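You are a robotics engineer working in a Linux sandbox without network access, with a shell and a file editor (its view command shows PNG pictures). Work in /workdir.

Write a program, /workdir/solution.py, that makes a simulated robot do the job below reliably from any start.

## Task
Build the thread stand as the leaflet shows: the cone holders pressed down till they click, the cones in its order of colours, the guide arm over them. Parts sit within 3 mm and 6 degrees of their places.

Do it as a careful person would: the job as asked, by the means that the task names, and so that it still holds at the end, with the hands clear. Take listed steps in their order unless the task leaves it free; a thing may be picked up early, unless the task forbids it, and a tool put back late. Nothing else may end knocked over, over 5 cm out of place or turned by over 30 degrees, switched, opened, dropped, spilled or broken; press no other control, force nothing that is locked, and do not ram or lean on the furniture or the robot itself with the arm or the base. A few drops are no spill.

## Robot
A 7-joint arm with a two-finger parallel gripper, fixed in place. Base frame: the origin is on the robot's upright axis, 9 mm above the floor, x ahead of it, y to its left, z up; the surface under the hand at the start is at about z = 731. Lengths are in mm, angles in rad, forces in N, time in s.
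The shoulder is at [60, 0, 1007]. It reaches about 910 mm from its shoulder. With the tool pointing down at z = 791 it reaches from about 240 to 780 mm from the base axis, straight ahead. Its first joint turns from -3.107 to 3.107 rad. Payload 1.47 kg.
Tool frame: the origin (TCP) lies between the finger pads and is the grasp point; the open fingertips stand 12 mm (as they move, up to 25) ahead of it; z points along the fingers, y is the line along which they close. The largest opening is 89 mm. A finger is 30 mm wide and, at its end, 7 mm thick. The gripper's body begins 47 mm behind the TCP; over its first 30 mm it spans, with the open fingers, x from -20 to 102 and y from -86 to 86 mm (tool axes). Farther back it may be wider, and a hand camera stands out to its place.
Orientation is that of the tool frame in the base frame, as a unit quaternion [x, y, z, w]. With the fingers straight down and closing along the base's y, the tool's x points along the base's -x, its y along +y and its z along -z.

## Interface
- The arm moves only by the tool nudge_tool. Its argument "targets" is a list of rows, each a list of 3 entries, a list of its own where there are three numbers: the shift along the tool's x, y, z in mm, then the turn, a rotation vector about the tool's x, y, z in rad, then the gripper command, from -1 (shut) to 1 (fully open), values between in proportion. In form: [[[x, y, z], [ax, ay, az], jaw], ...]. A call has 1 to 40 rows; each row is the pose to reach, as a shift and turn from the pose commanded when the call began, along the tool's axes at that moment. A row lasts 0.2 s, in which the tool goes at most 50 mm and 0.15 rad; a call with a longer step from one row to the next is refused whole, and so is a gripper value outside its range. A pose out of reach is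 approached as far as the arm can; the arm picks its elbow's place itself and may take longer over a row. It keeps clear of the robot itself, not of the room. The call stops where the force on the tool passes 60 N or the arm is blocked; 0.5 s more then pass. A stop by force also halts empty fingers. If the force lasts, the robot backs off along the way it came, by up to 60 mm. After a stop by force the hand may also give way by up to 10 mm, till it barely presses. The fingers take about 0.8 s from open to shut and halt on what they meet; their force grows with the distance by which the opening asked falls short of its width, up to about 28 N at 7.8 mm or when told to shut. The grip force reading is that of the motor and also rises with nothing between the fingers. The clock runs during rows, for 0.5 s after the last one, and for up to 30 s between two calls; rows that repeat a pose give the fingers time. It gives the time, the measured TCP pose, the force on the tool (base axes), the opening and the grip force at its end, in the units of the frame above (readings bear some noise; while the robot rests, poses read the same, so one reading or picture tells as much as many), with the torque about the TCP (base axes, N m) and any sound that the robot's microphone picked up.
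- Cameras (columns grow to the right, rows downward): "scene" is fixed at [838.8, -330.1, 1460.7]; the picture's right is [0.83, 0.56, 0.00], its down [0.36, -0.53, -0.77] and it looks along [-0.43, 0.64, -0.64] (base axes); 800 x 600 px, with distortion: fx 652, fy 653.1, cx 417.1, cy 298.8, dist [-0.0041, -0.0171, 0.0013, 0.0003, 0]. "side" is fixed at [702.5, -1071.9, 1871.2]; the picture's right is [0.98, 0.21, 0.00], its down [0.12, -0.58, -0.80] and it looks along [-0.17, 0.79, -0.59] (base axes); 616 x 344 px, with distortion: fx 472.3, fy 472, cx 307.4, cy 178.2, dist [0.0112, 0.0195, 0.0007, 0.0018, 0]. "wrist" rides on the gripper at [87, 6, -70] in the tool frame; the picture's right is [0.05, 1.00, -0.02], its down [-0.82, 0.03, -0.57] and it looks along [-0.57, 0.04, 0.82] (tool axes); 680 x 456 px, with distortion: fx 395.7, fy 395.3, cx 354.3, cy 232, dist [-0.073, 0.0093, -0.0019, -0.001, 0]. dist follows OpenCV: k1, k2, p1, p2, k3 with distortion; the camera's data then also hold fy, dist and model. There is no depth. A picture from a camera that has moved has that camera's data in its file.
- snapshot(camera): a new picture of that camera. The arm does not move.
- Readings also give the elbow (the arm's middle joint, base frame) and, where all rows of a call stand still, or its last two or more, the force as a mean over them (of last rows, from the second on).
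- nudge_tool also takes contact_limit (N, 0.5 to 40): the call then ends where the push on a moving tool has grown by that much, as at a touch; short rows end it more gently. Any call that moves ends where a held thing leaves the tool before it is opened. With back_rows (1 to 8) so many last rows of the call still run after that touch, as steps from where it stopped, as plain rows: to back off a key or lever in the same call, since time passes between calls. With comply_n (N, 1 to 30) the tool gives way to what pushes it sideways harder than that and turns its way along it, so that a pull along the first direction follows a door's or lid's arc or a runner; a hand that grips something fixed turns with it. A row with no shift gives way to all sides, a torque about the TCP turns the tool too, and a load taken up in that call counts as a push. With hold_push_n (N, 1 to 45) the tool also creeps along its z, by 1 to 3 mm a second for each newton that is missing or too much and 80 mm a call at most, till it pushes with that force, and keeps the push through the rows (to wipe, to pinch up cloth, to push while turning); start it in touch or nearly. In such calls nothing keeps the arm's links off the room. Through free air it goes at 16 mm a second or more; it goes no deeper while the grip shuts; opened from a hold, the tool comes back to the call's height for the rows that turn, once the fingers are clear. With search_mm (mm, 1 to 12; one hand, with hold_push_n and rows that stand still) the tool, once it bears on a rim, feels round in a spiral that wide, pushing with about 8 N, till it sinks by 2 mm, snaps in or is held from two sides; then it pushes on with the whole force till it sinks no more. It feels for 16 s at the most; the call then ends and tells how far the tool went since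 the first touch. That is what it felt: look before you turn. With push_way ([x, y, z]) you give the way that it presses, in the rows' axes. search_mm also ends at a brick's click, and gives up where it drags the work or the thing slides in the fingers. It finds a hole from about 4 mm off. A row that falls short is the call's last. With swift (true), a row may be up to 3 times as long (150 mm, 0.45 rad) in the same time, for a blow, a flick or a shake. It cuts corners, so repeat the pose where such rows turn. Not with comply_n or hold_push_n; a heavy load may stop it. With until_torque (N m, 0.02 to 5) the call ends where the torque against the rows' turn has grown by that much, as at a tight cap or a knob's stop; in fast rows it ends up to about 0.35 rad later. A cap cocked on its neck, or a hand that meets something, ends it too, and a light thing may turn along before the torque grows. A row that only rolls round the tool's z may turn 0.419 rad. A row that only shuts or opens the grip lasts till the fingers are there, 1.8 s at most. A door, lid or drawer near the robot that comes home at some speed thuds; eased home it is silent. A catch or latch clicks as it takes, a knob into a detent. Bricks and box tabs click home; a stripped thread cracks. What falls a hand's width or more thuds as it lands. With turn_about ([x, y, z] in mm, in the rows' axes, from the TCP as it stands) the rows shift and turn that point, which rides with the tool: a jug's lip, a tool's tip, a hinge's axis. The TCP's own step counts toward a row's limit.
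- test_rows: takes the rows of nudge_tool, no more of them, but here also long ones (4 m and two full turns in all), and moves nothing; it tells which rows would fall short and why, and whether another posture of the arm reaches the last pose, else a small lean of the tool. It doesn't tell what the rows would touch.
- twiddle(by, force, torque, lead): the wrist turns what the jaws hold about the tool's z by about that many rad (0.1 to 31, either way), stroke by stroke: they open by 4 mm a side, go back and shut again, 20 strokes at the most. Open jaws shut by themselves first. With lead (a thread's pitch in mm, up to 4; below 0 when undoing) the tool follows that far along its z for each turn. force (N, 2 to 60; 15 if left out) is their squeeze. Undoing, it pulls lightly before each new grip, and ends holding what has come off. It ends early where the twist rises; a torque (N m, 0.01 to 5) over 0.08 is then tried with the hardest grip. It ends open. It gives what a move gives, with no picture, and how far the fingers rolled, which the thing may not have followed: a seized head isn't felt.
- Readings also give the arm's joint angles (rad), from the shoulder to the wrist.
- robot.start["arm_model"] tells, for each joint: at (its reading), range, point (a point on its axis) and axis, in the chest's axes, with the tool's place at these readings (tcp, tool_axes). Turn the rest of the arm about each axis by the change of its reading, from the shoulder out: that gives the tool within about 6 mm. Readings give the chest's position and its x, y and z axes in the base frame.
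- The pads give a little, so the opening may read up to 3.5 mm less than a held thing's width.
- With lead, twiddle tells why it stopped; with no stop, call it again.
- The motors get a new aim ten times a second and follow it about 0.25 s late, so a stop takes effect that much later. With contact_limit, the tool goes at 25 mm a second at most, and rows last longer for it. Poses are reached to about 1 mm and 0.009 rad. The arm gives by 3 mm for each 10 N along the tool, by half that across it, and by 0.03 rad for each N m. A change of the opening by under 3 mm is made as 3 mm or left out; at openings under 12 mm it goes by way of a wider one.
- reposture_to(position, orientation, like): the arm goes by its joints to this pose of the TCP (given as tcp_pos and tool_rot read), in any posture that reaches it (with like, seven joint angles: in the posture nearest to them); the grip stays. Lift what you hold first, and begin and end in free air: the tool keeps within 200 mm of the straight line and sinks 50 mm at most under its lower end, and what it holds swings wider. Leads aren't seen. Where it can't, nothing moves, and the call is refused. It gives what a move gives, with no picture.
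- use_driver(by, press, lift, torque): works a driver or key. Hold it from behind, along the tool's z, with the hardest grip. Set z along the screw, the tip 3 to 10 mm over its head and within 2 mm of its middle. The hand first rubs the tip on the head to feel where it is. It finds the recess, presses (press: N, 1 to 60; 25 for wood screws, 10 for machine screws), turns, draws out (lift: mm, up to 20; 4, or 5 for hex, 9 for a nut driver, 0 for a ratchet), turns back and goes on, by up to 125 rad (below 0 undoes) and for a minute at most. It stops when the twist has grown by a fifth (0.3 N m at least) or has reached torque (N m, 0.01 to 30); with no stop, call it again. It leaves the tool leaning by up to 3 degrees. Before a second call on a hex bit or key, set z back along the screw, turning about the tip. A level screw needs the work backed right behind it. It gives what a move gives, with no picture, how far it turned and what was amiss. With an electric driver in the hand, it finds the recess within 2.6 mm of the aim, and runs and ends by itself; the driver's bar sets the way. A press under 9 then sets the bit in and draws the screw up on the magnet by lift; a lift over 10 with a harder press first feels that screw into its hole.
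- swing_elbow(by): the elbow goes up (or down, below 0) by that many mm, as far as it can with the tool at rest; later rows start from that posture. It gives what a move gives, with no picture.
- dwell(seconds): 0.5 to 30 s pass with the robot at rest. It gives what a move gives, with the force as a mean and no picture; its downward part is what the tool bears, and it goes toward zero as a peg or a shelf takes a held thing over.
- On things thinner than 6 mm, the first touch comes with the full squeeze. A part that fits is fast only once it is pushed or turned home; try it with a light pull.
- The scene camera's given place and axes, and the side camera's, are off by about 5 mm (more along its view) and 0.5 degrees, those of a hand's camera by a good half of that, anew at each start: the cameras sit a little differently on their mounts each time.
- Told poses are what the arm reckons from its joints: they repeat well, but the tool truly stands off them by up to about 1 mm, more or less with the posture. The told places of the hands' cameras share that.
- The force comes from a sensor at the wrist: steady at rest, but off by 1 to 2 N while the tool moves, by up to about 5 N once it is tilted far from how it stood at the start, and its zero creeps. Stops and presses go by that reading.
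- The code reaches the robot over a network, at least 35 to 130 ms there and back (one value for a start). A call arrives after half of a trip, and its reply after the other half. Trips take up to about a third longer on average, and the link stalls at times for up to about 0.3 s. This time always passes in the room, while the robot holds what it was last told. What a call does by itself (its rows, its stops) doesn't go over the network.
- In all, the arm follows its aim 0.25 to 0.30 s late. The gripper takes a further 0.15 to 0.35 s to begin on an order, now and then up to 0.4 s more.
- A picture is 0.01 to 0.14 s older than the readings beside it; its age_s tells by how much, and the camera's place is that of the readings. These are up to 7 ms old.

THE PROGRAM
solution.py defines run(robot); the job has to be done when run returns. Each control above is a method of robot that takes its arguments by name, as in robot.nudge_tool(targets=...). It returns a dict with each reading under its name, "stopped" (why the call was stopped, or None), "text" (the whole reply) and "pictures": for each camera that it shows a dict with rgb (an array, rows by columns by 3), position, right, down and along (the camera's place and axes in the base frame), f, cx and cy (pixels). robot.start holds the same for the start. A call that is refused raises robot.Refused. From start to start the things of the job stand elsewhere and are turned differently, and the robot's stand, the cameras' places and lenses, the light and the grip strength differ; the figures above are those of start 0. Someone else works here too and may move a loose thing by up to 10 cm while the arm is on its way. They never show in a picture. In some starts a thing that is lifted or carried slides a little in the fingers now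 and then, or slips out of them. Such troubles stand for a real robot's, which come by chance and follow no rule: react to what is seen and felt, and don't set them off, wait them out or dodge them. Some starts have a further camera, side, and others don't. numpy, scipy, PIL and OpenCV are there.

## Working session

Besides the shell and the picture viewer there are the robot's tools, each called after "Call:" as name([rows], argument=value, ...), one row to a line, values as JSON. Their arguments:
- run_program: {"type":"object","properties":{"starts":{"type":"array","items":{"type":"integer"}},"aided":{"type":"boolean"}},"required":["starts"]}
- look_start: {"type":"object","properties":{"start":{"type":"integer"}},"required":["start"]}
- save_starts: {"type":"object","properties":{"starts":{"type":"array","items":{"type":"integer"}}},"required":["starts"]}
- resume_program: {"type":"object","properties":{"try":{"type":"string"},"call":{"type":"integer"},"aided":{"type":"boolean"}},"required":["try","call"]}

Start 0 reads:
time_s: 0.0
tcp_pos: [250.7, 376.8, 1040.1]
tool_rot: [0.001, 1.0, 0.0, 0.001]
ft_force: [0.0, 0.0, 0.0]
moment: [0.0, 0.0, 0.0]
opening: 88.7
grasp_force: 0.0
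joint angles: [1.11, -0.192, -0.007, 2.037, -0.002, 1.297, -2.037]
elbow: [58.0, -4.1, 1305.0]
chest position: [0.1, 0.1, 1007.0]
chest axes: [[1.0, -0.0004, 0.0], [0.0004, 1.0, 0.0], [0.0, 0.0, 1.0]]
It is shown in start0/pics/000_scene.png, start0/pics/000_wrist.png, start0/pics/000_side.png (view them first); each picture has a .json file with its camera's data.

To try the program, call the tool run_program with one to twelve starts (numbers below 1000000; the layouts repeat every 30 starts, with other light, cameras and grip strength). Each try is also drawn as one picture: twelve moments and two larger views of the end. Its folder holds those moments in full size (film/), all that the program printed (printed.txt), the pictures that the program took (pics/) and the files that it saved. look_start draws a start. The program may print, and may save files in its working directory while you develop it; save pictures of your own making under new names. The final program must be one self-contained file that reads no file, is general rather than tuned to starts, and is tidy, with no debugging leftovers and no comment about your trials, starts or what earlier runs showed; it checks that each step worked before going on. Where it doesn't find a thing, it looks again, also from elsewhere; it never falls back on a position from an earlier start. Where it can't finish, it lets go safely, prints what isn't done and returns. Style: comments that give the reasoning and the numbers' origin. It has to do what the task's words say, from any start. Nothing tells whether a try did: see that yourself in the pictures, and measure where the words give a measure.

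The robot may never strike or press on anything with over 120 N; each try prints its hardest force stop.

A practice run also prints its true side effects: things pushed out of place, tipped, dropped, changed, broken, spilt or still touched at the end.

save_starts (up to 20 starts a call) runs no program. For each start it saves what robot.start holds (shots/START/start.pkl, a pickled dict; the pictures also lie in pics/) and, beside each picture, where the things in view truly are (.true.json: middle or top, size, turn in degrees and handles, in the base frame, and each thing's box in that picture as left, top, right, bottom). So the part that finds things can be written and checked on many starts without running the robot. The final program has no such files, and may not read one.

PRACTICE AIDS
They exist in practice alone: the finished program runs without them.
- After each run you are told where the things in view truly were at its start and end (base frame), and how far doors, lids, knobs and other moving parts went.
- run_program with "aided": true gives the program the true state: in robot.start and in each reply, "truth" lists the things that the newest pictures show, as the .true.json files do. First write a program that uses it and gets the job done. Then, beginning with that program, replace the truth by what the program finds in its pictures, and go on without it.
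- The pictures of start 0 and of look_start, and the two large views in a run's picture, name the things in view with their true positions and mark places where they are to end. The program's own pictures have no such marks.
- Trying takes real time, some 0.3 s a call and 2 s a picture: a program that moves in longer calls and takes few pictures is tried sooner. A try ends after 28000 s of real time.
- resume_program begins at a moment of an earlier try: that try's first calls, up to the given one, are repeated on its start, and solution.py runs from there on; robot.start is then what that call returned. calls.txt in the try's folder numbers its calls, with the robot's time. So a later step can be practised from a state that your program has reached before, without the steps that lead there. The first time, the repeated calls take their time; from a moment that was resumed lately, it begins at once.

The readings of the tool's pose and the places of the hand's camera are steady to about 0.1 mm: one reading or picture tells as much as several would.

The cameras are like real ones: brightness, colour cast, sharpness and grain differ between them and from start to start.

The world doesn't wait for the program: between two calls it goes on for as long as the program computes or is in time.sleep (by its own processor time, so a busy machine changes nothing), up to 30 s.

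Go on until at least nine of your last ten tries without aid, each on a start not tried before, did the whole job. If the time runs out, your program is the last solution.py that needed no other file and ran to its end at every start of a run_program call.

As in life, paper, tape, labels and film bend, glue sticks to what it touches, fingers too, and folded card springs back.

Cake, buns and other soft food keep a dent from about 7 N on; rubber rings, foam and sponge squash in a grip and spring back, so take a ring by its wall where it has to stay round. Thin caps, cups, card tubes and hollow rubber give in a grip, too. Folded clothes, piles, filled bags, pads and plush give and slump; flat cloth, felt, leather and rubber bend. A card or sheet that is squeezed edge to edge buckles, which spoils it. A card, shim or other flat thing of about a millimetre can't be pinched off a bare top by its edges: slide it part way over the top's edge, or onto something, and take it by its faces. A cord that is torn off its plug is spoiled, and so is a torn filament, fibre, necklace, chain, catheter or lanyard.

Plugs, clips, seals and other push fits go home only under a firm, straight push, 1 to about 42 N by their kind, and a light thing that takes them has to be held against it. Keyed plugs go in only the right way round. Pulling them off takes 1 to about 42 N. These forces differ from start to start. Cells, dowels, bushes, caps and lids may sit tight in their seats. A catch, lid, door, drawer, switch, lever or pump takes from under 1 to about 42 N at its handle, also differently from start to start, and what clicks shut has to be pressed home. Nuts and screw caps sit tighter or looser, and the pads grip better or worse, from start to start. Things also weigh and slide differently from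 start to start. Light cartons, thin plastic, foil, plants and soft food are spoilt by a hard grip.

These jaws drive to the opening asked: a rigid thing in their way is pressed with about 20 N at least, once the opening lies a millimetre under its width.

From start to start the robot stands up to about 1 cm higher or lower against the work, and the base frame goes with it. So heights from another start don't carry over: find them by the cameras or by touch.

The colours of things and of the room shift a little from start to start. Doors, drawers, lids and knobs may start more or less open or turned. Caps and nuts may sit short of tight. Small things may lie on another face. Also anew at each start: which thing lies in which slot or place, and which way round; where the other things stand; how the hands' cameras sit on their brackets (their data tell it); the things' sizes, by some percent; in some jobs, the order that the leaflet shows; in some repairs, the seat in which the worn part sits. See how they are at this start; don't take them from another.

```bash
cd /workdir; ls -laR . | head -50; cat start0/pics/*.json; nproc; free -g
```

```text
.:
total 16
drwxr-xr-x  4 agent agent 4096 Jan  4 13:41 .
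drwxr-xr-x 22 root  root  4096 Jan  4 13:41 ..
drwxr-xr-x  2 agent agent 4096 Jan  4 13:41 pics
drwxr-xr-x  3 agent agent 4096 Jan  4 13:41 start0

./pics:
total 8
drwxr-xr-x 2 agent agent 4096 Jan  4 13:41 .
drwxr-xr-x 4 agent agent 4096 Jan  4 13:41 ..

./start0:
total 12
drwxr-xr-x 3 agent agent 4096 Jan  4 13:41 .
drwxr-xr-x 4 agent agent 4096 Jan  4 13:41 ..
drwxr-xr-x 2 agent agent 4096 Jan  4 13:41 pics

./start0/pics:
total 1432
drwxr-xr-x 2 agent agent   4096 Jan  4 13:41 .
drwxr-xr-x 3 agent agent   4096 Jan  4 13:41 ..
-rw-r--r-- 1 agent agent    275 Jan  1  1970 000_scene.json
-rw-r--r-- 1 agent agent 729873 Jan  1  1970 000_scene.png
-rw-r--r-- 1 agent agent    273 Jan  1  1970 000_side.json
-rw-r--r-- 1 agent agent 302766 Jan  1  1970 000_side.png
-rw-r--r-- 1 agent agent    272 Jan  1  1970 000_wrist.json
-rw-r--r-- 1 agent agent 407941 Jan  1  1970 000_wrist.png
{"position": [838.8, -330.1, 1460.7], "right": [0.8288, 0.5595, 0.0], "down": [0.3573, -0.5293, -0.7695], "along": [-0.4305, 0.6378, -0.6386], "f": 652.0, "cx": 417.1, "cy": 298.8, "fy": 653.1, "dist": [-0.0041, -0.0171, 0.0013, 0.0003, 0], "model": "radial", "age_s": 0.078}{"position": [702.5, -1071.9, 1871.2], "right": [0.978, 0.2085, 0.0], "down": [0.1239, -0.5813, -0.8042], "along": [-0.1676, 0.7865, -0.5944], "f": 472.3, "cx": 307.4, "cy": 178.2, "fy": 472.0, "dist": [0.0112, 0.0195, 0.0007, 0.0018, 0], "model": "radial", "age_s": 0.095}{"position": [164.3, 382.3, 1109.5], "right": [-0.0446, 0.9989, 0.0151], "down": [0.8177, 0.0279, 0.5749], "along": [0.5739, 0.038, -0.818], "f": 395.7, "cx": 354.3, "cy": 232.0, "fy": 395.3, "dist": [-0.073, 0.0093, -0.0019, -0.001, 0], "model": "radial", "age_s": 0.032}2
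               total        used        free      shared  buff/cache   available
Mem:               3           0           3           0           0           3
Swap:              0           0           0
```

View /workdir/start0/pics/000_scene.png

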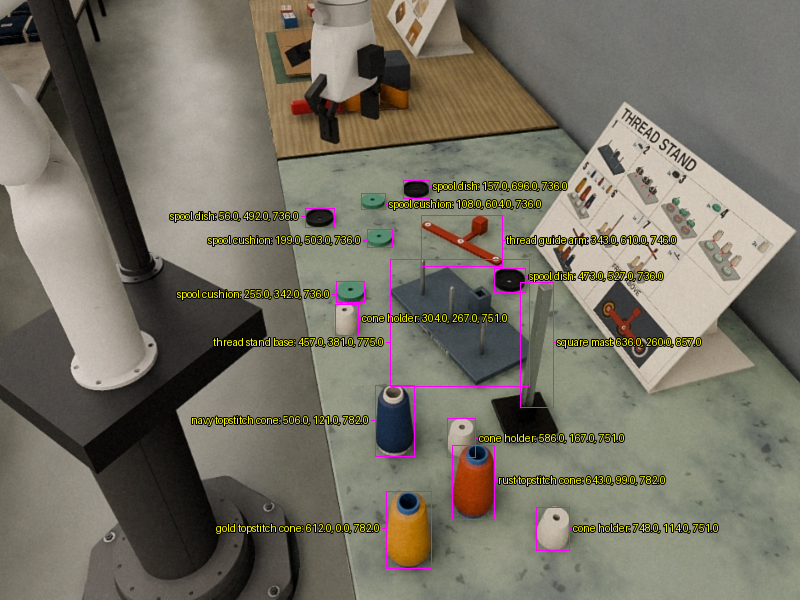

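View /workdir/start0/pics/000_wrist.png

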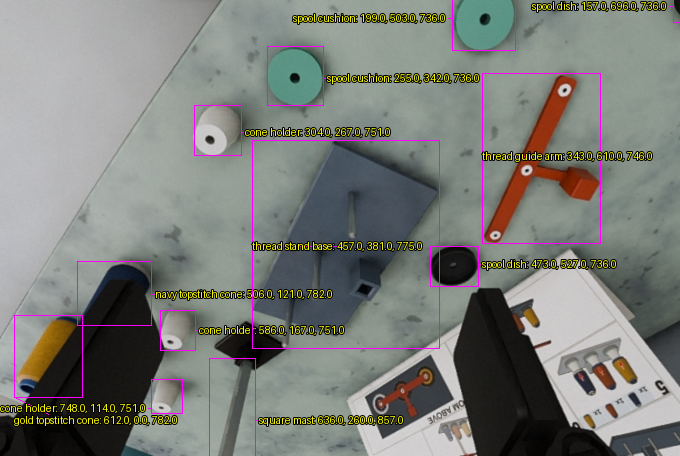

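View /workdir/start0/pics/000_side.png

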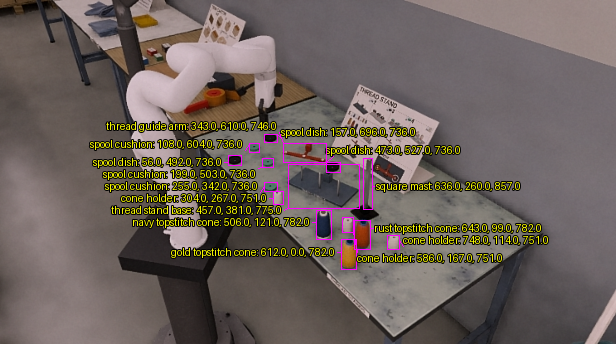

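Call:
save_starts(starts=[0,1,2,3,4,5,6,7,8,9,10,11,12,13,14,15,16,17,18,19])

```text
shots/0: start.pkl, pics/000_scene.true.json, pics/000_wrist.true.json, pics/000_side.true.json
shots/1: start.pkl, pics/000_scene.true.json, pics/000_wrist.true.json, pics/000_side.true.json
shots/2: start.pkl, pics/000_scene.true.json, pics/000_wrist.true.json, pics/000_side.true.json
shots/3: start.pkl, pics/000_scene.true.json, pics/000_wrist.true.json, pics/000_side.true.json
shots/4: start.pkl, pics/000_scene.true.json, pics/000_wrist.true.json, pics/000_side.true.json
shots/5: start.pkl, pics/000_scene.true.json, pics/000_wrist.true.json, pics/000_side.true.json
shots/6: start.pkl, pics/000_scene.true.json, pics/000_wrist.true.json, pics/000_side.true.json
shots/7: start.pkl, pics/000_scene.true.json, pics/000_wrist.true.json, pics/000_side.true.json
shots/8: start.pkl, pics/000_scene.true.json, pics/000_wrist.true.json, pics/000_side.true.json
shots/9: start.pkl, pics/000_scene.true.json, pics/000_wrist.true.json, pics/000_side.true.json
shots/10: start.pkl, pics/000_scene.true.json, pics/000_wrist.true.json, pics/000_side.true.json
shots/11: start.pkl, pics/000_scene.true.json, pics/000_wrist.true.json, pics/000_side.true.json
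shots/12: start.pkl, pics/000_scene.true.json, pics/000_wrist.true.json, pics/000_side.true.json
shots/13: start.pkl, pics/000_scene.true.json, pics/000_wrist.true.json, pics/000_side.true.json
shots/14: start.pkl, pics/000_scene.true.json, pics/000_wrist.true.json, pics/000_side.true.json
shots/15: start.pkl, pics/000_scene.true.json, pics/000_wrist.true.json, pics/000_side.true.json
shots/16: start.pkl, pics/000_scene.true.json, pics/000_wrist.true.json, pics/000_side.true.json
shots/17: start.pkl, pics/000_scene.true.json, pics/000_wrist.true.json, pics/000_side.true.json
shots/18: start.pkl, pics/000_scene.true.json, pics/000_wrist.true.json, pics/000_side.true.json
shots/19: start.pkl, pics/000_scene.true.json, pics/000_wrist.true.json, pics/000_side.true.json
```

```bash
cd /workdir; ls -R shots | head -40; cat shots/0/pics/*scene*.true.json; python3 -c "import sys,cv2,scipy,numpy;print(sys.version,cv2.__version__,scipy.__version__,numpy.__version__)"; pip list 2>/dev/null
```

```text
shots:
0
1
10
11
12
13
14
15
16
17
18
19
2
3
4
5
6
7
8
9

shots/0:
pics
start.pkl

shots/0/pics:
000_scene.json
000_scene.png
000_scene.true.json
000_side.json
000_side.png
000_side.true.json
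000_wrist.json
000_wrist.png
000_wrist.true.json

shots/1:
pics
start.pkl
{"time_s": 0.0, "things": [{"name": "spool dish", "centre": [473.0, 527.0, 736.0], "size": [57.0, 57.0, 10.0], "yaw": -144.0, "tilt": 0, "foot_top_z": [731.0, 741.0], "box": [494, 268, 525, 292]}, {"name": "spool cushion", "centre": [199.0, 503.0, 736.0], "size": [49.0, 49.0, 9.0], "yaw": 98.0, "tilt": 0, "foot_top_z": [731.0, 740.0], "box": [367, 229, 392, 247]}, {"name": "gold topstitch cone", "centre": [612.0, 0.0, 782.0], "size": [53.0, 53.0, 103.0], "yaw": -6.0, "tilt": 0, "foot_top_z": [731.0, 833.0], "box": [386, 491, 431, 568]}, {"name": "spool dish", "centre": [56.0, 492.0, 736.0], "size": [57.0, 57.0, 10.0], "yaw": 73.0, "tilt": 0, "foot_top_z": [731.0, 741.0], "box": [305, 208, 334, 227]}, {"name": "spool cushion", "centre": [255.0, 342.0, 736.0], "size": [49.0, 49.0, 9.0], "yaw": 5.0, "tilt": 0, "foot_top_z": [731.0, 740.0], "box": [336, 281, 364, 302]}, {"name": "rust topstitch cone", "centre": [643.0, 99.0, 782.0], "size": [53.0, 53.0, 103.0], "yaw": 33.0, "tilt": 0, "foot_top_z": [731.0, 833.0], "box": [452, 445, 494, 519]}, {"name": "spool dish", "centre": [157.0, 696.0, 736.0], "size": [57.0, 57.0, 10.0], "yaw": 38.0, "tilt": 0, "foot_top_z": [731.0, 741.0], "box": [403, 180, 429, 198]}, {"name": "spool cushion", "centre": [108.0, 604.0, 736.0], "size": [49.0, 49.0, 9.0], "yaw": -18.0, "tilt": 0, "foot_top_z": [731.0, 740.0], "box": [361, 193, 385, 209]}, {"name": "navy topstitch cone", "centre": [506.0, 121.0, 782.0], "size": [53.0, 53.0, 103.0], "yaw": -57.0, "tilt": 0, "foot_top_z": [731.0, 833.0], "box": [375, 385, 414, 456]}, {"name": "square mast", "centre": [636.0, 260.0, 857.0], "size": [13.0, 13.0, 237.0], "yaw": 145.0, "tilt": 0, "foot_top_z": [738.0, 976.0], "box": [520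, 282, 553, 407]}, {"name": "thread guide arm", "centre": [343.0, 610.0, 746.0], "size": [194.0, 80.0, 29.0], "yaw": -9.0, "tilt": 0, "foot_top_z": [731.0, 760.0], "box": [421, 215, 502, 266]}, {"name": "cone holder", "centre": [748.0, 114.0, 751.0], "size": [38.0, 38.0, 40.0], "yaw": 134.0, "tilt": 0, "foot_top_z": [731.0, 771.0], "box": [536, 507, 569, 550]}, {"name": "cone holder", "centre": [304.0, 267.0, 751.0], "size": [38.0, 38.0, 40.0], "yaw": 125.0, "tilt": 0, "foot_top_z": [731.0, 771.0], "box": [335, 304, 358, 335]}, {"name": "cone holder", "centre": [586.0, 167.0, 751.0], "size": [38.0, 38.0, 40.0], "yaw": -73.0, "tilt": 0, "foot_top_z": [731.0, 771.0], "box": [447, 418, 475, 457]}, {"name": "thread stand base", "centre": [457.0, 381.0, 775.0], "size": [256.0, 123.0, 89.0], "yaw": -24.0, "tilt": 0, "foot_top_z": [731.0, 820.0], "box": [390, 259, 529, 386]}]}3.13.15 (main, Aug  5 2026, 12:25:43) [GCC 15.3.0] 4.12.0 1.16.1 2.3.5
```

Call:
save_starts(starts=[20,21,22,23,24,25,26,27,28,29,30,31,32,33,34,35,36,37,38,39])

```text
shots/20: start.pkl, pics/000_scene.true.json, pics/000_wrist.true.json, pics/000_side.true.json
shots/21: start.pkl, pics/000_scene.true.json, pics/000_wrist.true.json, pics/000_side.true.json
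shots/22: start.pkl, pics/000_scene.true.json, pics/000_wrist.true.json, pics/000_side.true.json
shots/23: start.pkl, pics/000_scene.true.json, pics/000_wrist.true.json, pics/000_side.true.json
shots/24: start.pkl, pics/000_scene.true.json, pics/000_wrist.true.json, pics/000_side.true.json
shots/25: start.pkl, pics/000_scene.true.json, pics/000_wrist.true.json, pics/000_side.true.json
shots/26: start.pkl, pics/000_scene.true.json, pics/000_wrist.true.json, pics/000_side.true.json
shots/27: start.pkl, pics/000_scene.true.json, pics/000_wrist.true.json, pics/000_side.true.json
shots/28: start.pkl, pics/000_scene.true.json, pics/000_wrist.true.json, pics/000_side.true.json
shots/29: start.pkl, pics/000_scene.true.json, pics/000_wrist.true.json, pics/000_side.true.json
shots/30: start.pkl, pics/000_scene.true.json, pics/000_wrist.true.json, pics/000_side.true.json
shots/31: start.pkl, pics/000_scene.true.json, pics/000_wrist.true.json, pics/000_side.true.json
shots/32: start.pkl, pics/000_scene.true.json, pics/000_wrist.true.json, pics/000_side.true.json
shots/33: start.pkl, pics/000_scene.true.json, pics/000_wrist.true.json, pics/000_side.true.json
shots/34: start.pkl, pics/000_scene.true.json, pics/000_wrist.true.json, pics/000_side.true.json
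shots/35: start.pkl, pics/000_scene.true.json, pics/000_wrist.true.json, pics/000_side.true.json
shots/36: start.pkl, pics/000_scene.true.json, pics/000_wrist.true.json, pics/000_side.true.json
shots/37: start.pkl, pics/000_scene.true.json, pics/000_wrist.true.json, pics/000_side.true.json
shots/38: start.pkl, pics/000_scene.true.json, pics/000_wrist.true.json, pics/000_side.true.json
shots/39: start.pkl, pics/000_scene.true.json, pics/000_wrist.true.json, pics/000_side.true.json
```

```bash
cd /workdir; mkdir -p v; cat > mont.py <<'E'
import cv2,numpy as np,sys
def mont(ims,cols,out,w=None):
    if w: ims=[cv2.resize(i,(w,int(i.shape[0]*w/i.shape[1])),interpolation=cv2.INTER_AREA if w<i.shape[1] else cv2.INTER_CUBIC) for i in ims]
    H=max(i.shape[0] for i in ims);W=max(i.shape[1] for i in ims)
    rows=(len(ims)+cols-1)//cols
    M=np.zeros((rows*H,cols*W,3),np.uint8)
    for k,i in enumerate(ims):
        M[k//cols*H:k//cols*H+i.shape[0],k%cols*W:k%cols*W+i.shape[1]]=i
    cv2.imwrite(out,M)
if __name__=='__main__':
    out,cols,w=sys.argv[1],int(sys.argv[2]),int(sys.argv[3])
    ims=[]
    for f in sys.argv[4:]:
        i=cv2.imread(f); cv2.putText(i,f[-34:],(5,20),0,0.6,(0,255,255),2); ims.append(i)
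    mont(ims,cols,out,w)
E
python3 mont.py v/a.png 3 660 shots/{1,2,3,4,5,6,7,8,9}/pics/000_scene.png
python3 - <<'E'
import pickle
d=pickle.load(open('shots/0/start.pkl','rb'))
for k,v in d.items():
    if k!='pictures': print(k,v)
for k,v in d['pictures'].items(): print(k,{a:b for a,b in v.items() if a!='rgb'})
E
```

```text
stopped None
text time_s: 0.0
tcp_pos: [250.7, 376.8, 1040.1]
tool_rot: [0.001, 1.0, 0.0, 0.001]
ft_force: [0.0, 0.0, 0.0]
moment: [0.0, 0.0, 0.0]
opening: 88.7
grasp_force: 0.0
joint angles: [1.11, -0.192, -0.007, 2.037, -0.002, 1.297, -2.037]
elbow: [58.0, -4.1, 1305.0]
chest position: [0.1, 0.1, 1007.0]
chest axes: [[1.0, -0.0004, 0.0], [0.0004, 1.0, 0.0], [0.0, 0.0, 1.0]]
time_s 0.0
tcp_pos [250.7, 376.8, 1040.1]
tool_rot [0.001, 1.0, 0.0, 0.001]
ft_force [0.0, 0.0, 0.0]
moment [0.0, 0.0, 0.0]
opening 88.7
grasp_force 0.0
joint angles [1.11, -0.192, -0.007, 2.037, -0.002, 1.297, -2.037]
elbow [58.0, -4.1, 1305.0]
chest position [0.1, 0.1, 1007.0]
chest axes [[1.0, -0.0004, 0.0], [0.0004, 1.0, 0.0], [0.0, 0.0, 1.0]]
arm_model {'at': [1.11038, -0.19234, -0.00698, 2.0361, -0.00227, 1.29748, -2.03593], 'range': [[-3.05433, 3.05433], [-2.02458, 2.05949], [-3.05433, 3.05433], [-0.05236, 3.15905], [-3.05433, 3.05433], [-1.65806, 3.10669], [-3.05433, 3.05433]], 'point': [[60.0, 0.0, 0.0], [60.0, 0.0, 0.0], [35.1, -50.2, 287.6], [58.4, -4.2, 297.6], [216.3, 309.0, 279.9], [216.3, 309.0, 279.9], [250.6, 376.8, 182.9]], 'axis': [[0.0, 0.0, 1.0], [-0.8959, 0.4444, 0.0], [-0.0849, -0.1712, 0.9816], [-0.8928, 0.4505, 0.0013], [0.4335, 0.8598, -0.2697], [-0.893, 0.45, -0.0009], [0.0009, -0.0002, -1.0]], 'slides': [False, False, False, False, False, False, False], 'tcp': [250.8, 376.8, 33.1], 'tool_axes': [[-1.0, 0.0016, -0.0009], [0.0016, 1.0, -0.0002], [0.0009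, -0.0002, -1.0]]}
scene {'position': array([ 838.8, -330.1, 1460.7]), 'right': array([0.8288, 0.5595, 0.    ]), 'down': array([ 0.3573, -0.5293, -0.7695]), 'along': array([-0.4305,  0.6378, -0.6386]), 'f': 652.0, 'cx': 417.1, 'cy': 298.8, 'fy': 653.1, 'dist': array([-0.0041, -0.0171,  0.0013,  0.0003,  0.    ]), 'model': 'radial', 'age_s': 0.078}
wrist {'position': array([ 164.3,  382.3, 1109.5]), 'right': array([-0.0446,  0.9989,  0.0151]), 'down': array([0.8177, 0.0279, 0.5749]), 'along': array([ 0.5739,  0.038 , -0.818 ]), 'f': 395.7, 'cx': 354.3, 'cy': 232.0, 'fy': 395.3, 'dist': array([-0.073 ,  0.0093, -0.0019, -0.001 ,  0.    ]), 'model': 'radial', 'age_s': 0.032}
side {'position': array([  702.5, -1071.9,  1871.2]), 'right': array([0.978 , 0.2085, 0.    ]), 'down': array([ 0.1239, -0.5813, -0.8042]), 'along': array([-0.1676,  0.7865, -0.5944]), 'f': 472.3, 'cx': 307.4, 'cy': 178.2, 'fy': 472.0, 'dist': array([0.0112, 0.0195, 0.0007, 0.0018, 0.    ]), 'model': 'radial', 'age_s': 0.095}
```

View /workdir/v/a.png

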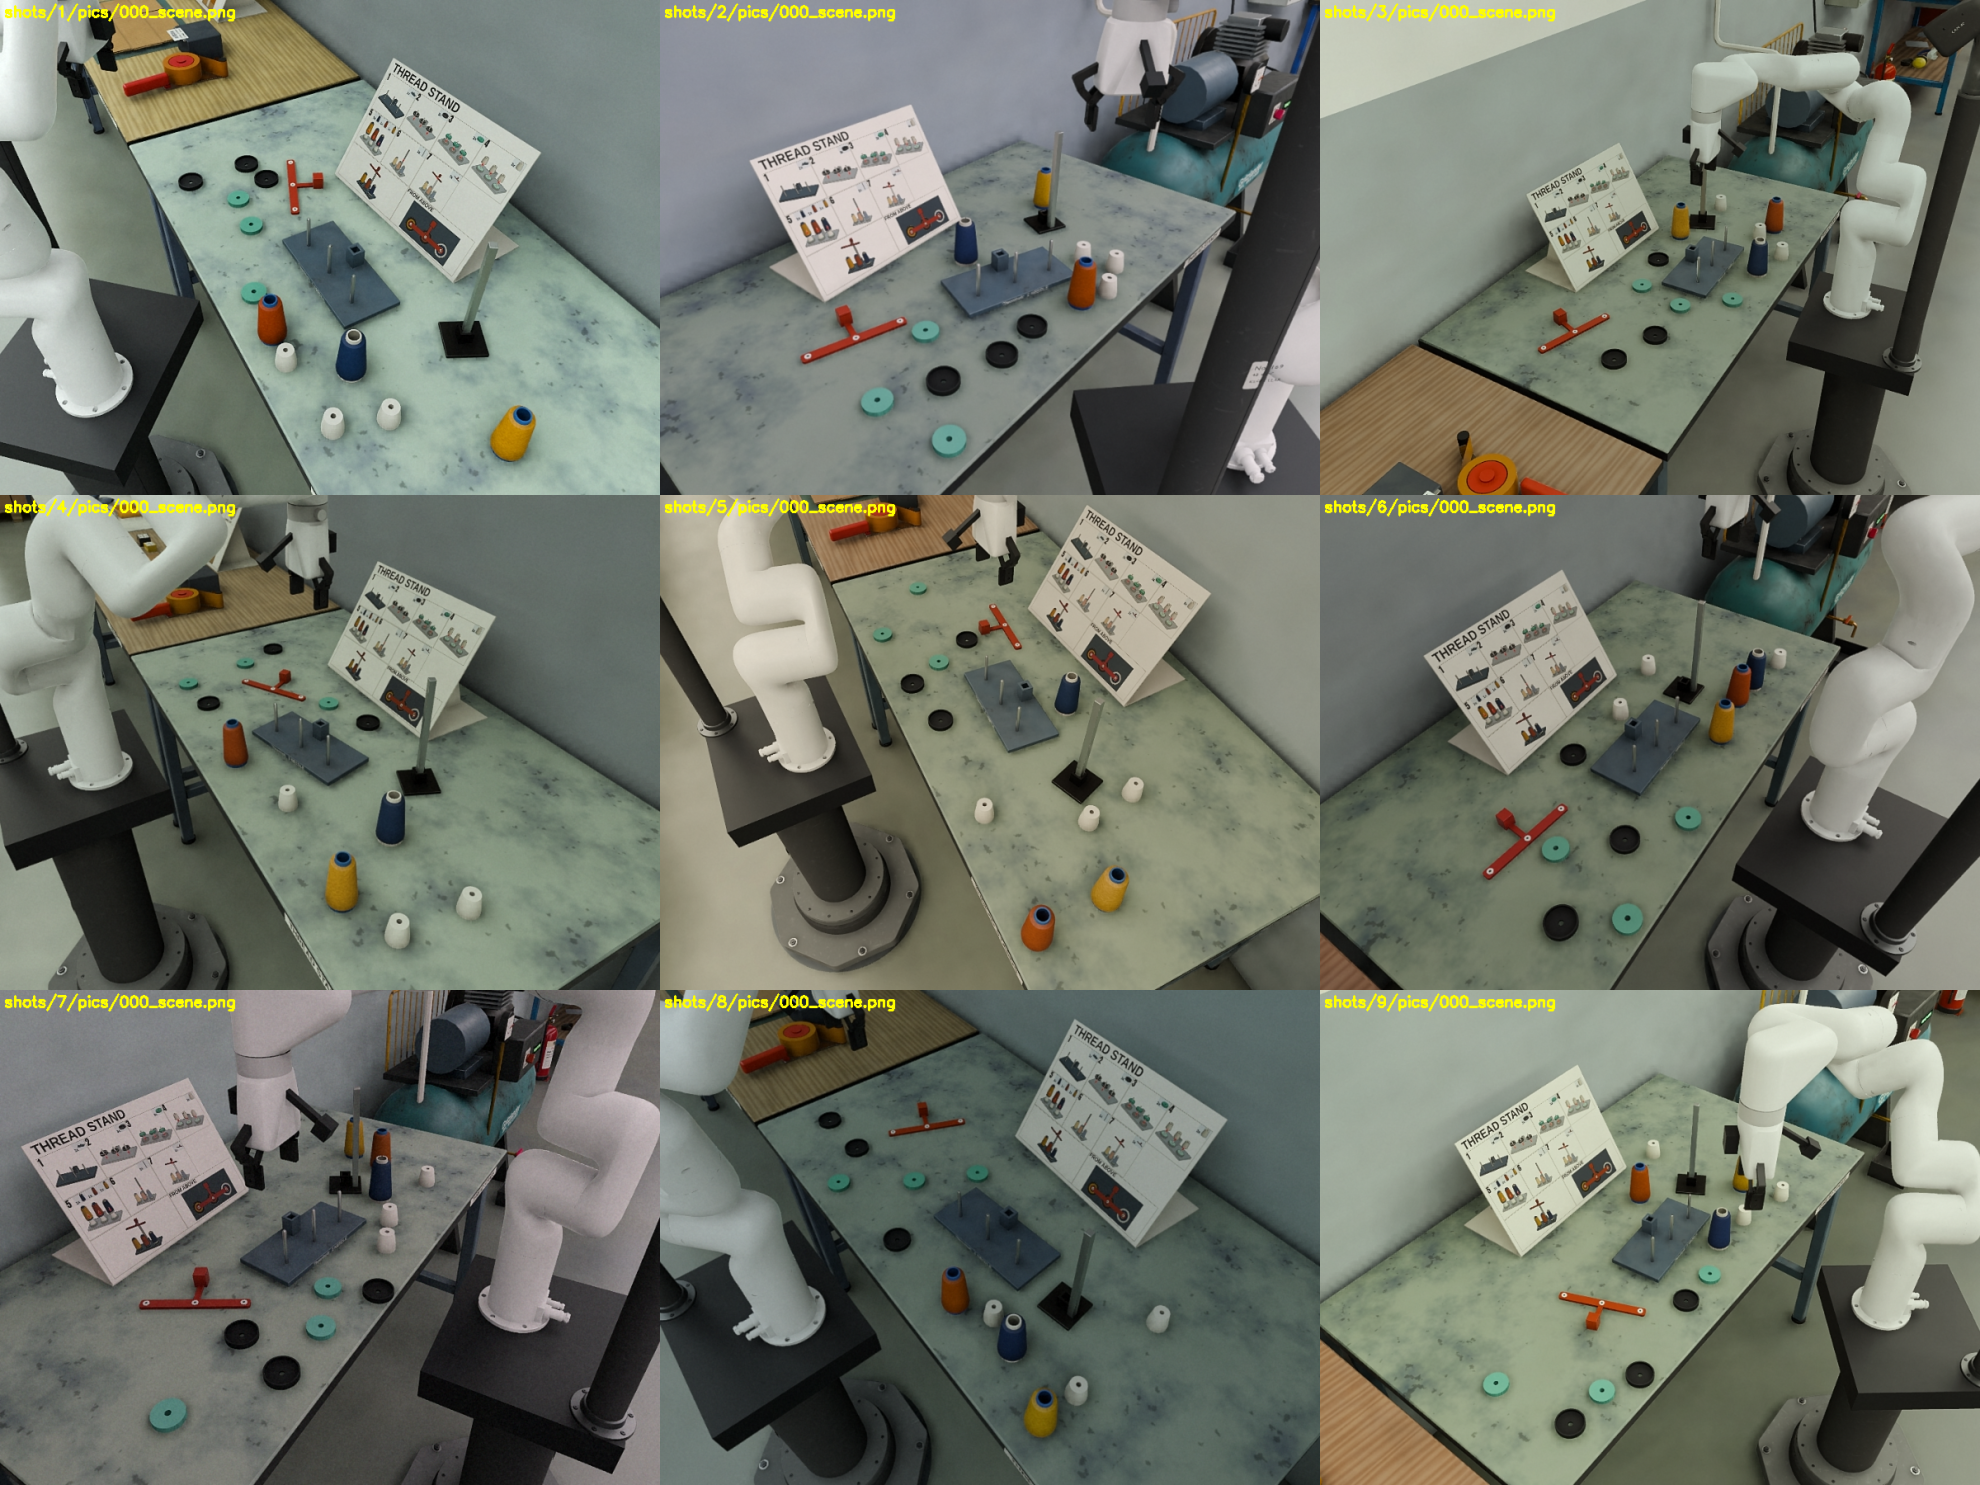

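```bash
cd /workdir; cat > tr.py <<'E'
import json,pickle,glob,numpy as np
def truth(s):
    out=[]
    for f in sorted(glob.glob(f'/workdir/shots/{s}/pics/*.true.json')):
        for t in json.load(open(f))['things']:
            if not any(o['name']==t['name'] and o.get('centre')==t.get('centre') for o in out): out.append(t)
    return out
def start(s): return pickle.load(open(f'/workdir/shots/{s}/start.pkl','rb'))
E
python3 - <<'E'
from tr import *
names=set()
for s in range(40):
    T=truth(s);d=start(s)
    names|={t['name'] for t in T}
    g=lambda n:[t for t in T if n in t['name']]
    b=g('base')[0]
    print(s,len(T),'tcp',np.round(d['tcp_pos']),np.round(d['tool_rot'],2),'base',b['centre'][:2],b['yaw'],b['foot_top_z'],b['size'],list(d['pictures']).count('side'))
print(names)
for s in range(0,40,2):
    T=truth(s)
    g=lambda n:[t for t in T if n in t['name']]
    print(s,[[tuple(int(x) for x in t['size']) for t in g(n)][:1] for n in ['dish','cushion','holder','stitch','mast','guide','base']], [len({tuple(t['size']) for t in g(n)}) for n in ['dish','cushion','holder','stitch']])
E
```

```text
0 15 tcp [ 251.  377. 1040.] [0. 1. 0. 0.] base [457.0, 381.0] -24.0 [731.0, 820.0] [256.0, 123.0, 89.0] 1Traceback (most recent call last):
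  File "<stdin>", line 7, in <module>
IndexError: list index out of range
```

```bash
cd /workdir; python3 - <<'E'
from tr import *
from scipy.spatial.transform import Rotation as Ro
for s in range(0,40):
    T=truth(s);d=start(s)
    g=lambda n:[t for t in T if n in t['name']]
    w=d['pictures']['wrist'];R=Ro.from_quat(d['tool_rot']).as_matrix()
    sc=d['pictures']['scene']
    rs=[np.hypot(*t['centre'][:2]) for t in T]
    az=[np.degrees(np.arctan2(t['centre'][1],t['centre'][0]-60)) for t in T]
    b=g('base')[0]
    print(s,w['rgb'].shape[:2],round(w['f']),np.round(R.T@(w['position']-d['tcp_pos'])),np.round(R.T@w['along'],2),sc['rgb'].shape[:2],round(sc['f']),'r',round(min(rs)),round(max(rs)),'az',round(min(az)),round(max(az)),'rb',round(np.hypot(*b['centre'][:2])),'rel yaw',round((b['yaw']+90-np.degrees(np.arctan2(b['centre'][1],b['centre'][0]-60))+180)%360-180),'mast r',[round(np.hypot(*t['centre'][:2])) for t in g('mast')], max(t['tilt'] for t in T))
E
```

```text
0 (456, 680) 396 [ 86.   5. -70.] [-0.57  0.04  0.82] (600, 800) 652 r 405 757 az 0 90 rb 595 rel yaw 22 mast r [687] 0Traceback (most recent call last):
  File "<stdin>", line 10, in <module>
IndexError: list index out of range
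```

```bash
cd /workdir; python3 - <<'E'
from tr import *
import collections
c=collections.Counter()
for s in range(40):
    T=truth(s)
    c.update(t['name'] for t in T)
print(c)
print(truth(1))
E
cat shots/1/pics/000_scene.true.json | head -c 600
```

```text
Counter({'spool dish': 120, 'spool cushion': 120, 'cone holder': 120, 'gold topstitch cone': 40, 'rust topstitch cone': 40, 'navy topstitch cone': 40, 'square mast': 40, 'thread guide arm': 40, 'thread stand base': 29, 'mast rest': 10, 'thread stand leaflet': 4})
[{'name': 'spool dish', 'centre': [112.0, 655.0, 739.0], 'size': [58.0, 58.0, 11.0], 'yaw': -89.0, 'tilt': 0, 'foot_top_z': [734.0, 744.0], 'box': [284, 188, 313, 209]}, {'name': 'spool cushion', 'centre': [193.0, 445.0, 739.0], 'size': [50.0, 50.0, 10.0], 'yaw': -21.0, 'tilt': 0, 'foot_top_z': [734.0, 743.0], 'box': [290, 262, 318, 285]}, {'name': 'gold topstitch cone', 'centre': [750.0, 58.0, 786.0], 'size': [55.0, 55.0, 106.0], 'yaw': 7.0, 'tilt': 0, 'foot_top_z': [734.0, 839.0], 'box': [594, 491, 650, 560]}, {'name': 'spool dish', 'centre': [177.0, 611.0, 739.0], 'size': [58.0, 58.0, 11.0], 'yaw': 136.0, 'tilt': 0, 'foot_top_z': [734.0, 744.0], 'box': [308, 206, 337, 228]}, {'name': 'spool cushion', 'centre': [136.0, 524.0, 739.0], 'size': [50.0, 50.0, 10.0], 'yaw': 107.0, 'tilt': 0, 'foot_top_z': [734.0, 743.0], 'box': [275, 231, 302, 252]}, {'name': 'rust topstitch cone', 'centre': [324.0, 176.0, 786.0], 'size': [55.0, 55.0, 106.0], 'yaw': 49.0, 'tilt': 0, 'foot_top_z': [734.0, 839.0], 'box': [312, 356, 348, 419]}, {'name': 'spool dish', 'centre': [4.0, 556.0, 739.0], 'size': [58.0, 58.0, 11.0], 'yaw': 76.0, 'tilt': 0, 'foot_top_z': [734.0, 744.0], 'box': [216, 209, 246, 232]}, {'name': 'spool cushion', 'centre': [259.0, 262.0, 739.0], 'size': [50.0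, 50.0, 10.0], 'yaw': 126.0, 'tilt': 0, 'foot_top_z': [734.0, 743.0], 'box': [292, 342, 323, 369]}, {'name': 'navy topstitch cone', 'centre': [480.0, 136.0, 786.0], 'size': [55.0, 55.0, 106.0], 'yaw': 173.0, 'tilt': 0, 'foot_top_z': [734.0, 839.0], 'box': [407, 399, 444, 464]}, {'name': 'square mast', 'centre': [670.0, 251.0, 864.0], 'size': [14.0, 14.0, 244.0], 'yaw': -171.0, 'tilt': 0, 'foot_top_z': [742.0, 986.0], 'box': [560, 293, 604, 403]}, {'name': 'thread guide arm', 'centre': [275.0, 614.0, 749.0], 'size': [199.0, 82.0, 30.0], 'yaw': -71.0, 'tilt': 0, 'foot_top_z': [734.0, 764.0], 'box': [348, 193, 392, 261]}, {'name': 'cone holder', 'centre': [560.0, 60.0, 754.0], 'size': [39.0, 39.0, 41.0], 'yaw': 174.0, 'tilt': 0, 'foot_top_z': [734.0, 775.0], 'box': [457, 483, 486, 521]}, {'name': 'cone holder', 'centre': [473.0, 21.0, 754.0], 'size': [39.0, 39.0, 41.0], 'yaw': -137.0, 'tilt': 0, 'foot_top_z': [734.0, 775.0], 'box': [389, 494, 417, 533]}, {'name': 'cone holder', 'centre': [365.0, 123.0, 754.0], 'size': [39.0, 39.0, 41.0], 'yaw': -81.0, 'tilt': 0, 'foot_top_z': [734.0, 775.0], 'box': [333, 415, 360, 451]}]
{"time_s": 0.0, "things": [{"name": "spool dish", "centre": [112.0, 655.0, 739.0], "size": [58.0, 58.0, 11.0], "yaw": -89.0, "tilt": 0, "foot_top_z": [734.0, 744.0], "box": [284, 188, 313, 209]}, {"name": "spool cushion", "centre": [193.0, 445.0, 739.0], "size": [50.0, 50.0, 10.0], "yaw": -21.0, "tilt": 0, "foot_top_z": [734.0, 743.0], "box": [290, 262, 318, 285]}, {"name": "gold topstitch cone", "centre": [750.0, 58.0, 786.0], "size": [55.0, 55.0, 106.0], "yaw": 7.0, "tilt": 0, "foot_top_z": [734.0, 839.0], "box": [594, 491, 650, 560]}, {"name": "spool dish", "centre": [177.0, 611.0, 739.0], 
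```

```bash
cd /workdir; python3 - <<'E'
from tr import *
from scipy.spatial.transform import Rotation as Ro
for s in range(40):
    T=truth(s);d=start(s)
    g=lambda n:[t for t in T if n in t['name']]
    b=g('base')
    rs=[np.hypot(*t['centre'][:2]) for t in T if 'leaf' not in t['name']]
    az=[np.degrees(np.arctan2(t['centre'][1],t['centre'][0]-60)) for t in T]
    w=d['pictures']['wrist'];R=Ro.from_quat(d['tool_rot']).as_matrix()
    print(s,'tcp',np.round(d['tcp_pos']).astype(int),'z',g('dish')[0]['foot_top_z'][0],'r',round(min(rs)),round(max(rs)),'az',round(min(az)),round(max(az)),'mast r',[round(np.hypot(*t['centre'][:2])) for t in g('mast')],g('mast')[0]['size'][2],w['rgb'].shape[:2],round(w['f']),np.round(R.T@(w['position']-d['tcp_pos'])),np.round(R.T@w['along'],2),*([b[0]['centre'][:2],b[0]['yaw'],b[0]['size']] if b else []))
for s in range(40):
    T=truth(s)
    for t in T:
        if 'leaf' in t['name'] or 'rest' in t['name']: print(s,t)
E
```

```text
0 tcp [ 251  377 1040] z 731.0 r 405 757 az 0 90 mast r [687] 237.0 (456, 680) 396 [ 86.   5. -70.] [-0.57  0.04  0.82] [457.0, 381.0] -24.0 [256.0, 123.0, 89.0]
1 tcp [ -53  392 1093] z 734.0 r 368 752 az 3 96 mast r [715] 244.0 (456, 680) 386 [ 85.   1. -68.] [-0.48 -0.06  0.87]
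2 tcp [ 371  127 1128] z 746.0 r 408 802 az 6 87 mast r [684] 243.0 (456, 680) 399 [ 89.  -5. -63.] [-0.51  0.04  0.86] [461.0, 283.0] -65.0 [262.0, 126.0, 91.0]
3 tcp [ 468   59 1080] z 749.0 r 320 807 az -45 46 mast r [621] 263.0 (456, 680) 466 [ 88.  -2. -65.] [-0.54 -0.07  0.84] [472.0, 5.0] -94.0 [284.0, 137.0, 99.0]
4 tcp [ 529  -54 1042] z 736.0 r 333 799 az -66 42 mast r [705] 233.0 (456, 680) 441 [ 90.   3. -67.] [-0.51 -0.01  0.86] [471.0, -147.0] -78.0 [252.0, 121.0, 88.0]
5 tcp [ 533   28 1037] z 740.0 r 351 747 az -68 45 mast r [638] 241.0 (456, 680) 454 [ 89.  -3. -67.] [-0.53  0.04  0.85] [519.0, -90.0] -95.0 [260.0, 125.0, 91.0]
6 tcp [ 483 -196 1126] z 738.0 r 344 688 az -52 65 mast r [525, 544] 255.0 (456, 680) 424 [ 92.   3. -69.] [-0.54  0.03  0.84]
7 tcp [ 433  197 1044] z 745.0 r 306 719 az -51 49 mast r [566] 253.0 (456, 680) 432 [ 85.   5. -66.] [-0.48 -0.05  0.87] [498.0, -2.0] -99.0 [273.0, 131.0, 95.0]
8 tcp [ 388  251 1079] z 734.0 r 311 722 az -62 55 mast r [566] 238.0 (456, 680) 435 [ 91.  -5. -69.] [-0.55 -0.05  0.83]
9 tcp [ 392   19 1103] z 744.0 r 434 892 az -67 23 mast r [617] 242.0 (456, 680) 437 [ 87.   2. -68.] [-0.48  0.    0.88] [529.0, -219.0] -122.0 [261.0, 126.0, 91.0]
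10 tcp [ 407  218 1049] z 730.0 r 459 830 az 11 100 mast r [830] 258.0 (456, 680) 411 [ 88.  -4. -67.] [-0.56  0.03  0.83] [392.0, 462.0] -34.0 [279.0, 134.0, 97.0]
11 tcp [ 370   71 1108] z 732.0 r 402 766 az -49 42 mast r [623] 259.0 (456, 680) 428 [ 88.   1. -66.] [-0.59 -0.02  0.81] [551.0, -56.0] -112.0 [280.0, 135.0, 97.0]
12 tcp [ 403  131 1129] z 739.0 r 407 858 az -2 92 mast r [682] 237.0 (456, 680) 396 [ 89.  -2. -67.] [-0.45 -0.    0.89] [481.0, 350.0] -46.0 [256.0, 123.0, 89.0]
13 tcp [ 409  301 1055] z 734.0 r 340 729 az -61 58 mast r [581] 232.0 (456, 680) 402 [ 94.  -3. -69.] [-0.5   0.07  0.87]
14 tcp [ 313  429 1085] z 748.0 r 453 759 az 1 98 mast r [743] 235.0 (456, 680) 438 [ 86.   6. -66.] [-0.45  0.03  0.89] [398.0, 423.0] -58.0 [254.0, 122.0, 88.0]
15 tcp [ 392  -11 1069] z 734.0 r 363 787 az -46 58 mast r [650, 650] 256.0 (456, 680) 404 [ 90.   5. -64.] [-0.45  0.01  0.89] [523.0, 18.0] -82.0 [276.0, 133.0, 96.0]
16 tcp [ 423  151 1022] z 734.0 r 433 779 az 9 94 mast r [633, 633] 236.0 (456, 680) 396 [ 86.  -4. -68.] [-0.45  0.05  0.89] [388.0, 440.0] -50.0 [254.0, 123.0, 89.0]
17 tcp [ 395  350 1127] z 748.0 r 388 744 az 4 85 mast r [669, 669] 246.0 (456, 680) 430 [ 85.  -5. -66.] [-0.5   0.02  0.87] [402.0, 426.0] -24.0 [266.0, 128.0, 93.0]
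18 tcp [ 453   95 1046] z 736.0 r 403 881 az 1 88 mast r [749, 765] 232.0 (456, 680) 450 [ 84.   3. -67.] [-0.55  0.02  0.83] [424.0, 391.0] -40.0 [250.0, 121.0, 87.0]
19 tcp [ 380  125 1071] z 737.0 r 442 856 az -35 53 mast r [677] 258.0 (456, 680) 452 [ 89.   3. -70.] [-0.58 -0.    0.81] [602.0, 69.0] -93.0 [278.0, 134.0, 97.0]
20 tcp [ 396  358 1061] z 750.0 r 445 909 az 2 89 mast r [677, 677] 236.0 (456, 680) 366 [ 88.  -1. -67.] [-0.47  0.07  0.88] [468.0, 376.0] -26.0 [255.0, 123.0, 89.0]
21 tcp [ 114  420 1113] z 745.0 r 435 866 az -12 79 mast r [771] 252.0 (456, 680) 400 [ 85.  -2. -67.] [-0.45 -0.01  0.89]
22 tcp [ 456  -77 1041] z 745.0 r 321 744 az -56 54 mast r [536, 536] 248.0 (456, 680) 362 [ 92.   3. -70.] [-0.51 -0.03  0.86] [471.0, -38.0] -84.0 [268.0, 129.0, 93.0]
23 tcp [ 336  318 1136] z 748.0 r 303 872 az -25 66 mast r [716] 247.0 (456, 680) 379 [ 89.   3. -67.] [-0.55 -0.04  0.83] [481.0, 255.0] -81.0 [267.0, 128.0, 93.0]
24 tcp [ 388 -249 1132] z 738.0 r 405 822 az -47 50 mast r [698] 240.0 (456, 680) 388 [ 88.  -2. -65.] [-0.51  0.    0.86]
25 tcp [ 449  165 1030] z 734.0 r 420 840 az -6 86 mast r [713, 726] 240.0 (456, 680) 402 [ 91.   4. -68.] [-0.55 -0.03  0.83] [484.0, 330.0] -95.0 [259.0, 125.0, 90.0]
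26 tcp [ 408   58 1129] z 737.0 r 323 753 az -56 46 mast r [747] 251.0 (456, 680) 437 [ 88.  -0. -69.] [-0.55 -0.04  0.83] [486.0, -118.0] -71.0 [271.0, 130.0, 94.0]
27 tcp [  71  389 1027] z 733.0 r 348 742 az 3 101 mast r [652] 235.0 (456, 680) 414 [ 88.  -1. -70.] [-0.46 -0.05  0.89] [388.0, 385.0] -39.0 [254.0, 122.0, 88.0]
28 tcp [ 305  333 1031] z 736.0 r 358 790 az -5 96 mast r [683] 232.0 (456, 680) 412 [ 95.   2. -68.] [-0.5  -0.04  0.87] [425.0, 336.0] -43.0 [250.0, 120.0, 87.0]
29 tcp [ 146  470 1131] z 735.0 r 429 848 az 10 98 mast r [760] 255.0 (456, 680) 414 [ 93.   3. -69.] [-0.55 -0.    0.84]
30 tcp [ 209  408 1086] z 731.0 r 405 757 az 0 90 mast r [687] 237.0 (456, 680) 419 [ 86.  -1. -69.] [-0.51  0.01  0.86] [457.0, 381.0] -24.0 [256.0, 123.0, 89.0]
31 tcp [ 155  506 1116] z 734.0 r 368 752 az 3 96 mast r [715] 244.0 (456, 680) 417 [ 88.   5. -67.] [-0.52  0.01  0.85]
32 tcp [ 174  462 1067] z 746.0 r 408 802 az 6 87 mast r [684] 243.0 (456, 680) 421 [ 91.  -4. -69.] [-0.54 -0.03  0.84]
33 tcp [ 390  -34 1057] z 749.0 r 320 807 az -45 46 mast r [621, 621] 263.0 (456, 680) 358 [ 92.  -6. -67.] [-0.5  -0.04  0.86] [472.0, 5.0] -94.0 [284.0, 137.0, 99.0]
34 tcp [ 460  242 1087] z 736.0 r 333 799 az -66 42 mast r [705] 233.0 (456, 680) 425 [ 91.   3. -67.] [-0.58 -0.05  0.82]
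35 tcp [ 432   41 1050] z 740.0 r 351 747 az -68 45 mast r [638] 241.0 (456, 680) 454 [ 84.   3. -66.] [-0.57 -0.05  0.82] [519.0, -90.0] -95.0 [260.0, 125.0, 91.0]
36 tcp [ 272  392 1090] z 738.0 r 344 688 az -52 65 mast r [525] 255.0 (456, 680) 399 [ 87.  -1. -68.] [-0.5  -0.03  0.86]
37 tcp [ 370  128 1082] z 745.0 r 306 719 az -51 49 mast r [566] 253.0 (456, 680) 367 [ 89.  -1. -68.] [-0.58  0.03  0.81] [498.0, -2.0] -99.0 [273.0, 131.0, 95.0]
38 tcp [ 403 -160 1088] z 734.0 r 311 722 az -62 55 mast r [566, 558] 238.0 (456, 680) 426 [ 89.   4. -66.] [-0.51  0.01  0.86] [474.0, -88.0] -86.0 [257.0, 124.0, 89.0]
39 tcp [ 390   36 1068] z 744.0 r 434 892 az -67 23 mast r [617] 242.0 (456, 680) 400 [ 87.  -4. -67.] [-0.49 -0.03  0.87] [529.0, -219.0] -122.0 [261.0, 126.0, 91.0]
3 {'name': 'thread stand leaflet', 'centre': [813.0, 52.0, 881.0], 'size': [420.0, 193.0, 265.0], 'yaw': -99.0, 'tilt': 0, 'foot_top_z': [749.0, 1014.0], 'box': [248, 173, 411, 355]}
4 {'name': 'thread stand leaflet', 'centre': [803.0, -54.0, 868.0], 'size': [420.0, 193.0, 265.0], 'yaw': -91.0, 'tilt': 0, 'foot_top_z': [736.0, 1001.0], 'box': [397, 80, 602, 298]}
5 {'name': 'thread stand leaflet', 'centre': [846.0, -7.0, 873.0], 'size': [420.0, 193.0, 265.0], 'yaw': -89.0, 'tilt': 0, 'foot_top_z': [740.0, 1005.0], 'box': [446, 12, 668, 257]}
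6 {'name': 'mast rest', 'centre': [522.0, -154.0, 756.0], 'size': [82.0, 82.0, 37.0], 'yaw': -85.0, 'tilt': 0, 'foot_top_z': [738.0, 775.0], 'box': [415, 219, 466, 254]}
15 {'name': 'mast rest', 'centre': [617.0, -205.0, 753.0], 'size': [82.0, 82.0, 37.0], 'yaw': -69.0, 'tilt': 0, 'foot_top_z': [734.0, 771.0], 'box': [472, 311, 547, 380]}
16 {'name': 'mast rest', 'centre': [568.0, 279.0, 751.0], 'size': [75.0, 75.0, 34.0], 'yaw': -42.0, 'tilt': 0, 'foot_top_z': [734.0, 768.0], 'box': [449, 217, 499, 256]}
17 {'name': 'mast rest', 'centre': [588.0, 320.0, 765.0], 'size': [79.0, 79.0, 35.0], 'yaw': -47.0, 'tilt': 0, 'foot_top_z': [748.0, 783.0], 'box': [391, 174, 460, 231]}
18 {'name': 'mast rest', 'centre': [697.0, 316.0, 753.0], 'size': [74.0, 74.0, 33.0], 'yaw': -29.0, 'tilt': 0, 'foot_top_z': [736.0, 770.0], 'box': [401, 190, 433, 216]}
20 {'name': 'mast rest', 'centre': [632.0, 243.0, 767.0], 'size': [76.0, 76.0, 34.0], 'yaw': -55.0, 'tilt': 0, 'foot_top_z': [750.0, 784.0], 'box': [492, 254, 548, 287]}
22 {'name': 'mast rest', 'centre': [454.0, -285.0, 763.0], 'size': [79.0, 79.0, 36.0], 'yaw': -93.0, 'tilt': 0, 'foot_top_z': [745.0, 781.0], 'box': [429, 127, 478, 166]}
25 {'name': 'mast rest', 'centre': [713.0, 135.0, 752.0], 'size': [77.0, 77.0, 35.0], 'yaw': -56.0, 'tilt': 0, 'foot_top_z': [734.0, 769.0], 'box': [433, 225, 481, 257]}
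28 {'name': 'thread stand leaflet', 'centre': [614.0, 589.0, 868.0], 'size': [420.0, 193.0, 265.0], 'yaw': -32.0, 'tilt': 0, 'foot_top_z': [736.0, 1001.0], 'box': [171, 26, 411, 296]}
33 {'name': 'mast rest', 'centre': [574.0, -237.0, 768.0], 'size': [84.0, 84.0, 38.0], 'yaw': -72.0, 'tilt': 0, 'foot_top_z': [749.0, 787.0], 'box': [447, 198, 485, 228]}
38 {'name': 'mast rest', 'centre': [471.0, -300.0, 751.0], 'size': [76.0, 76.0, 34.0], 'yaw': -82.0, 'tilt': 0, 'foot_top_z': [734.0, 768.0], 'box': [441, 207, 482, 236]}
```

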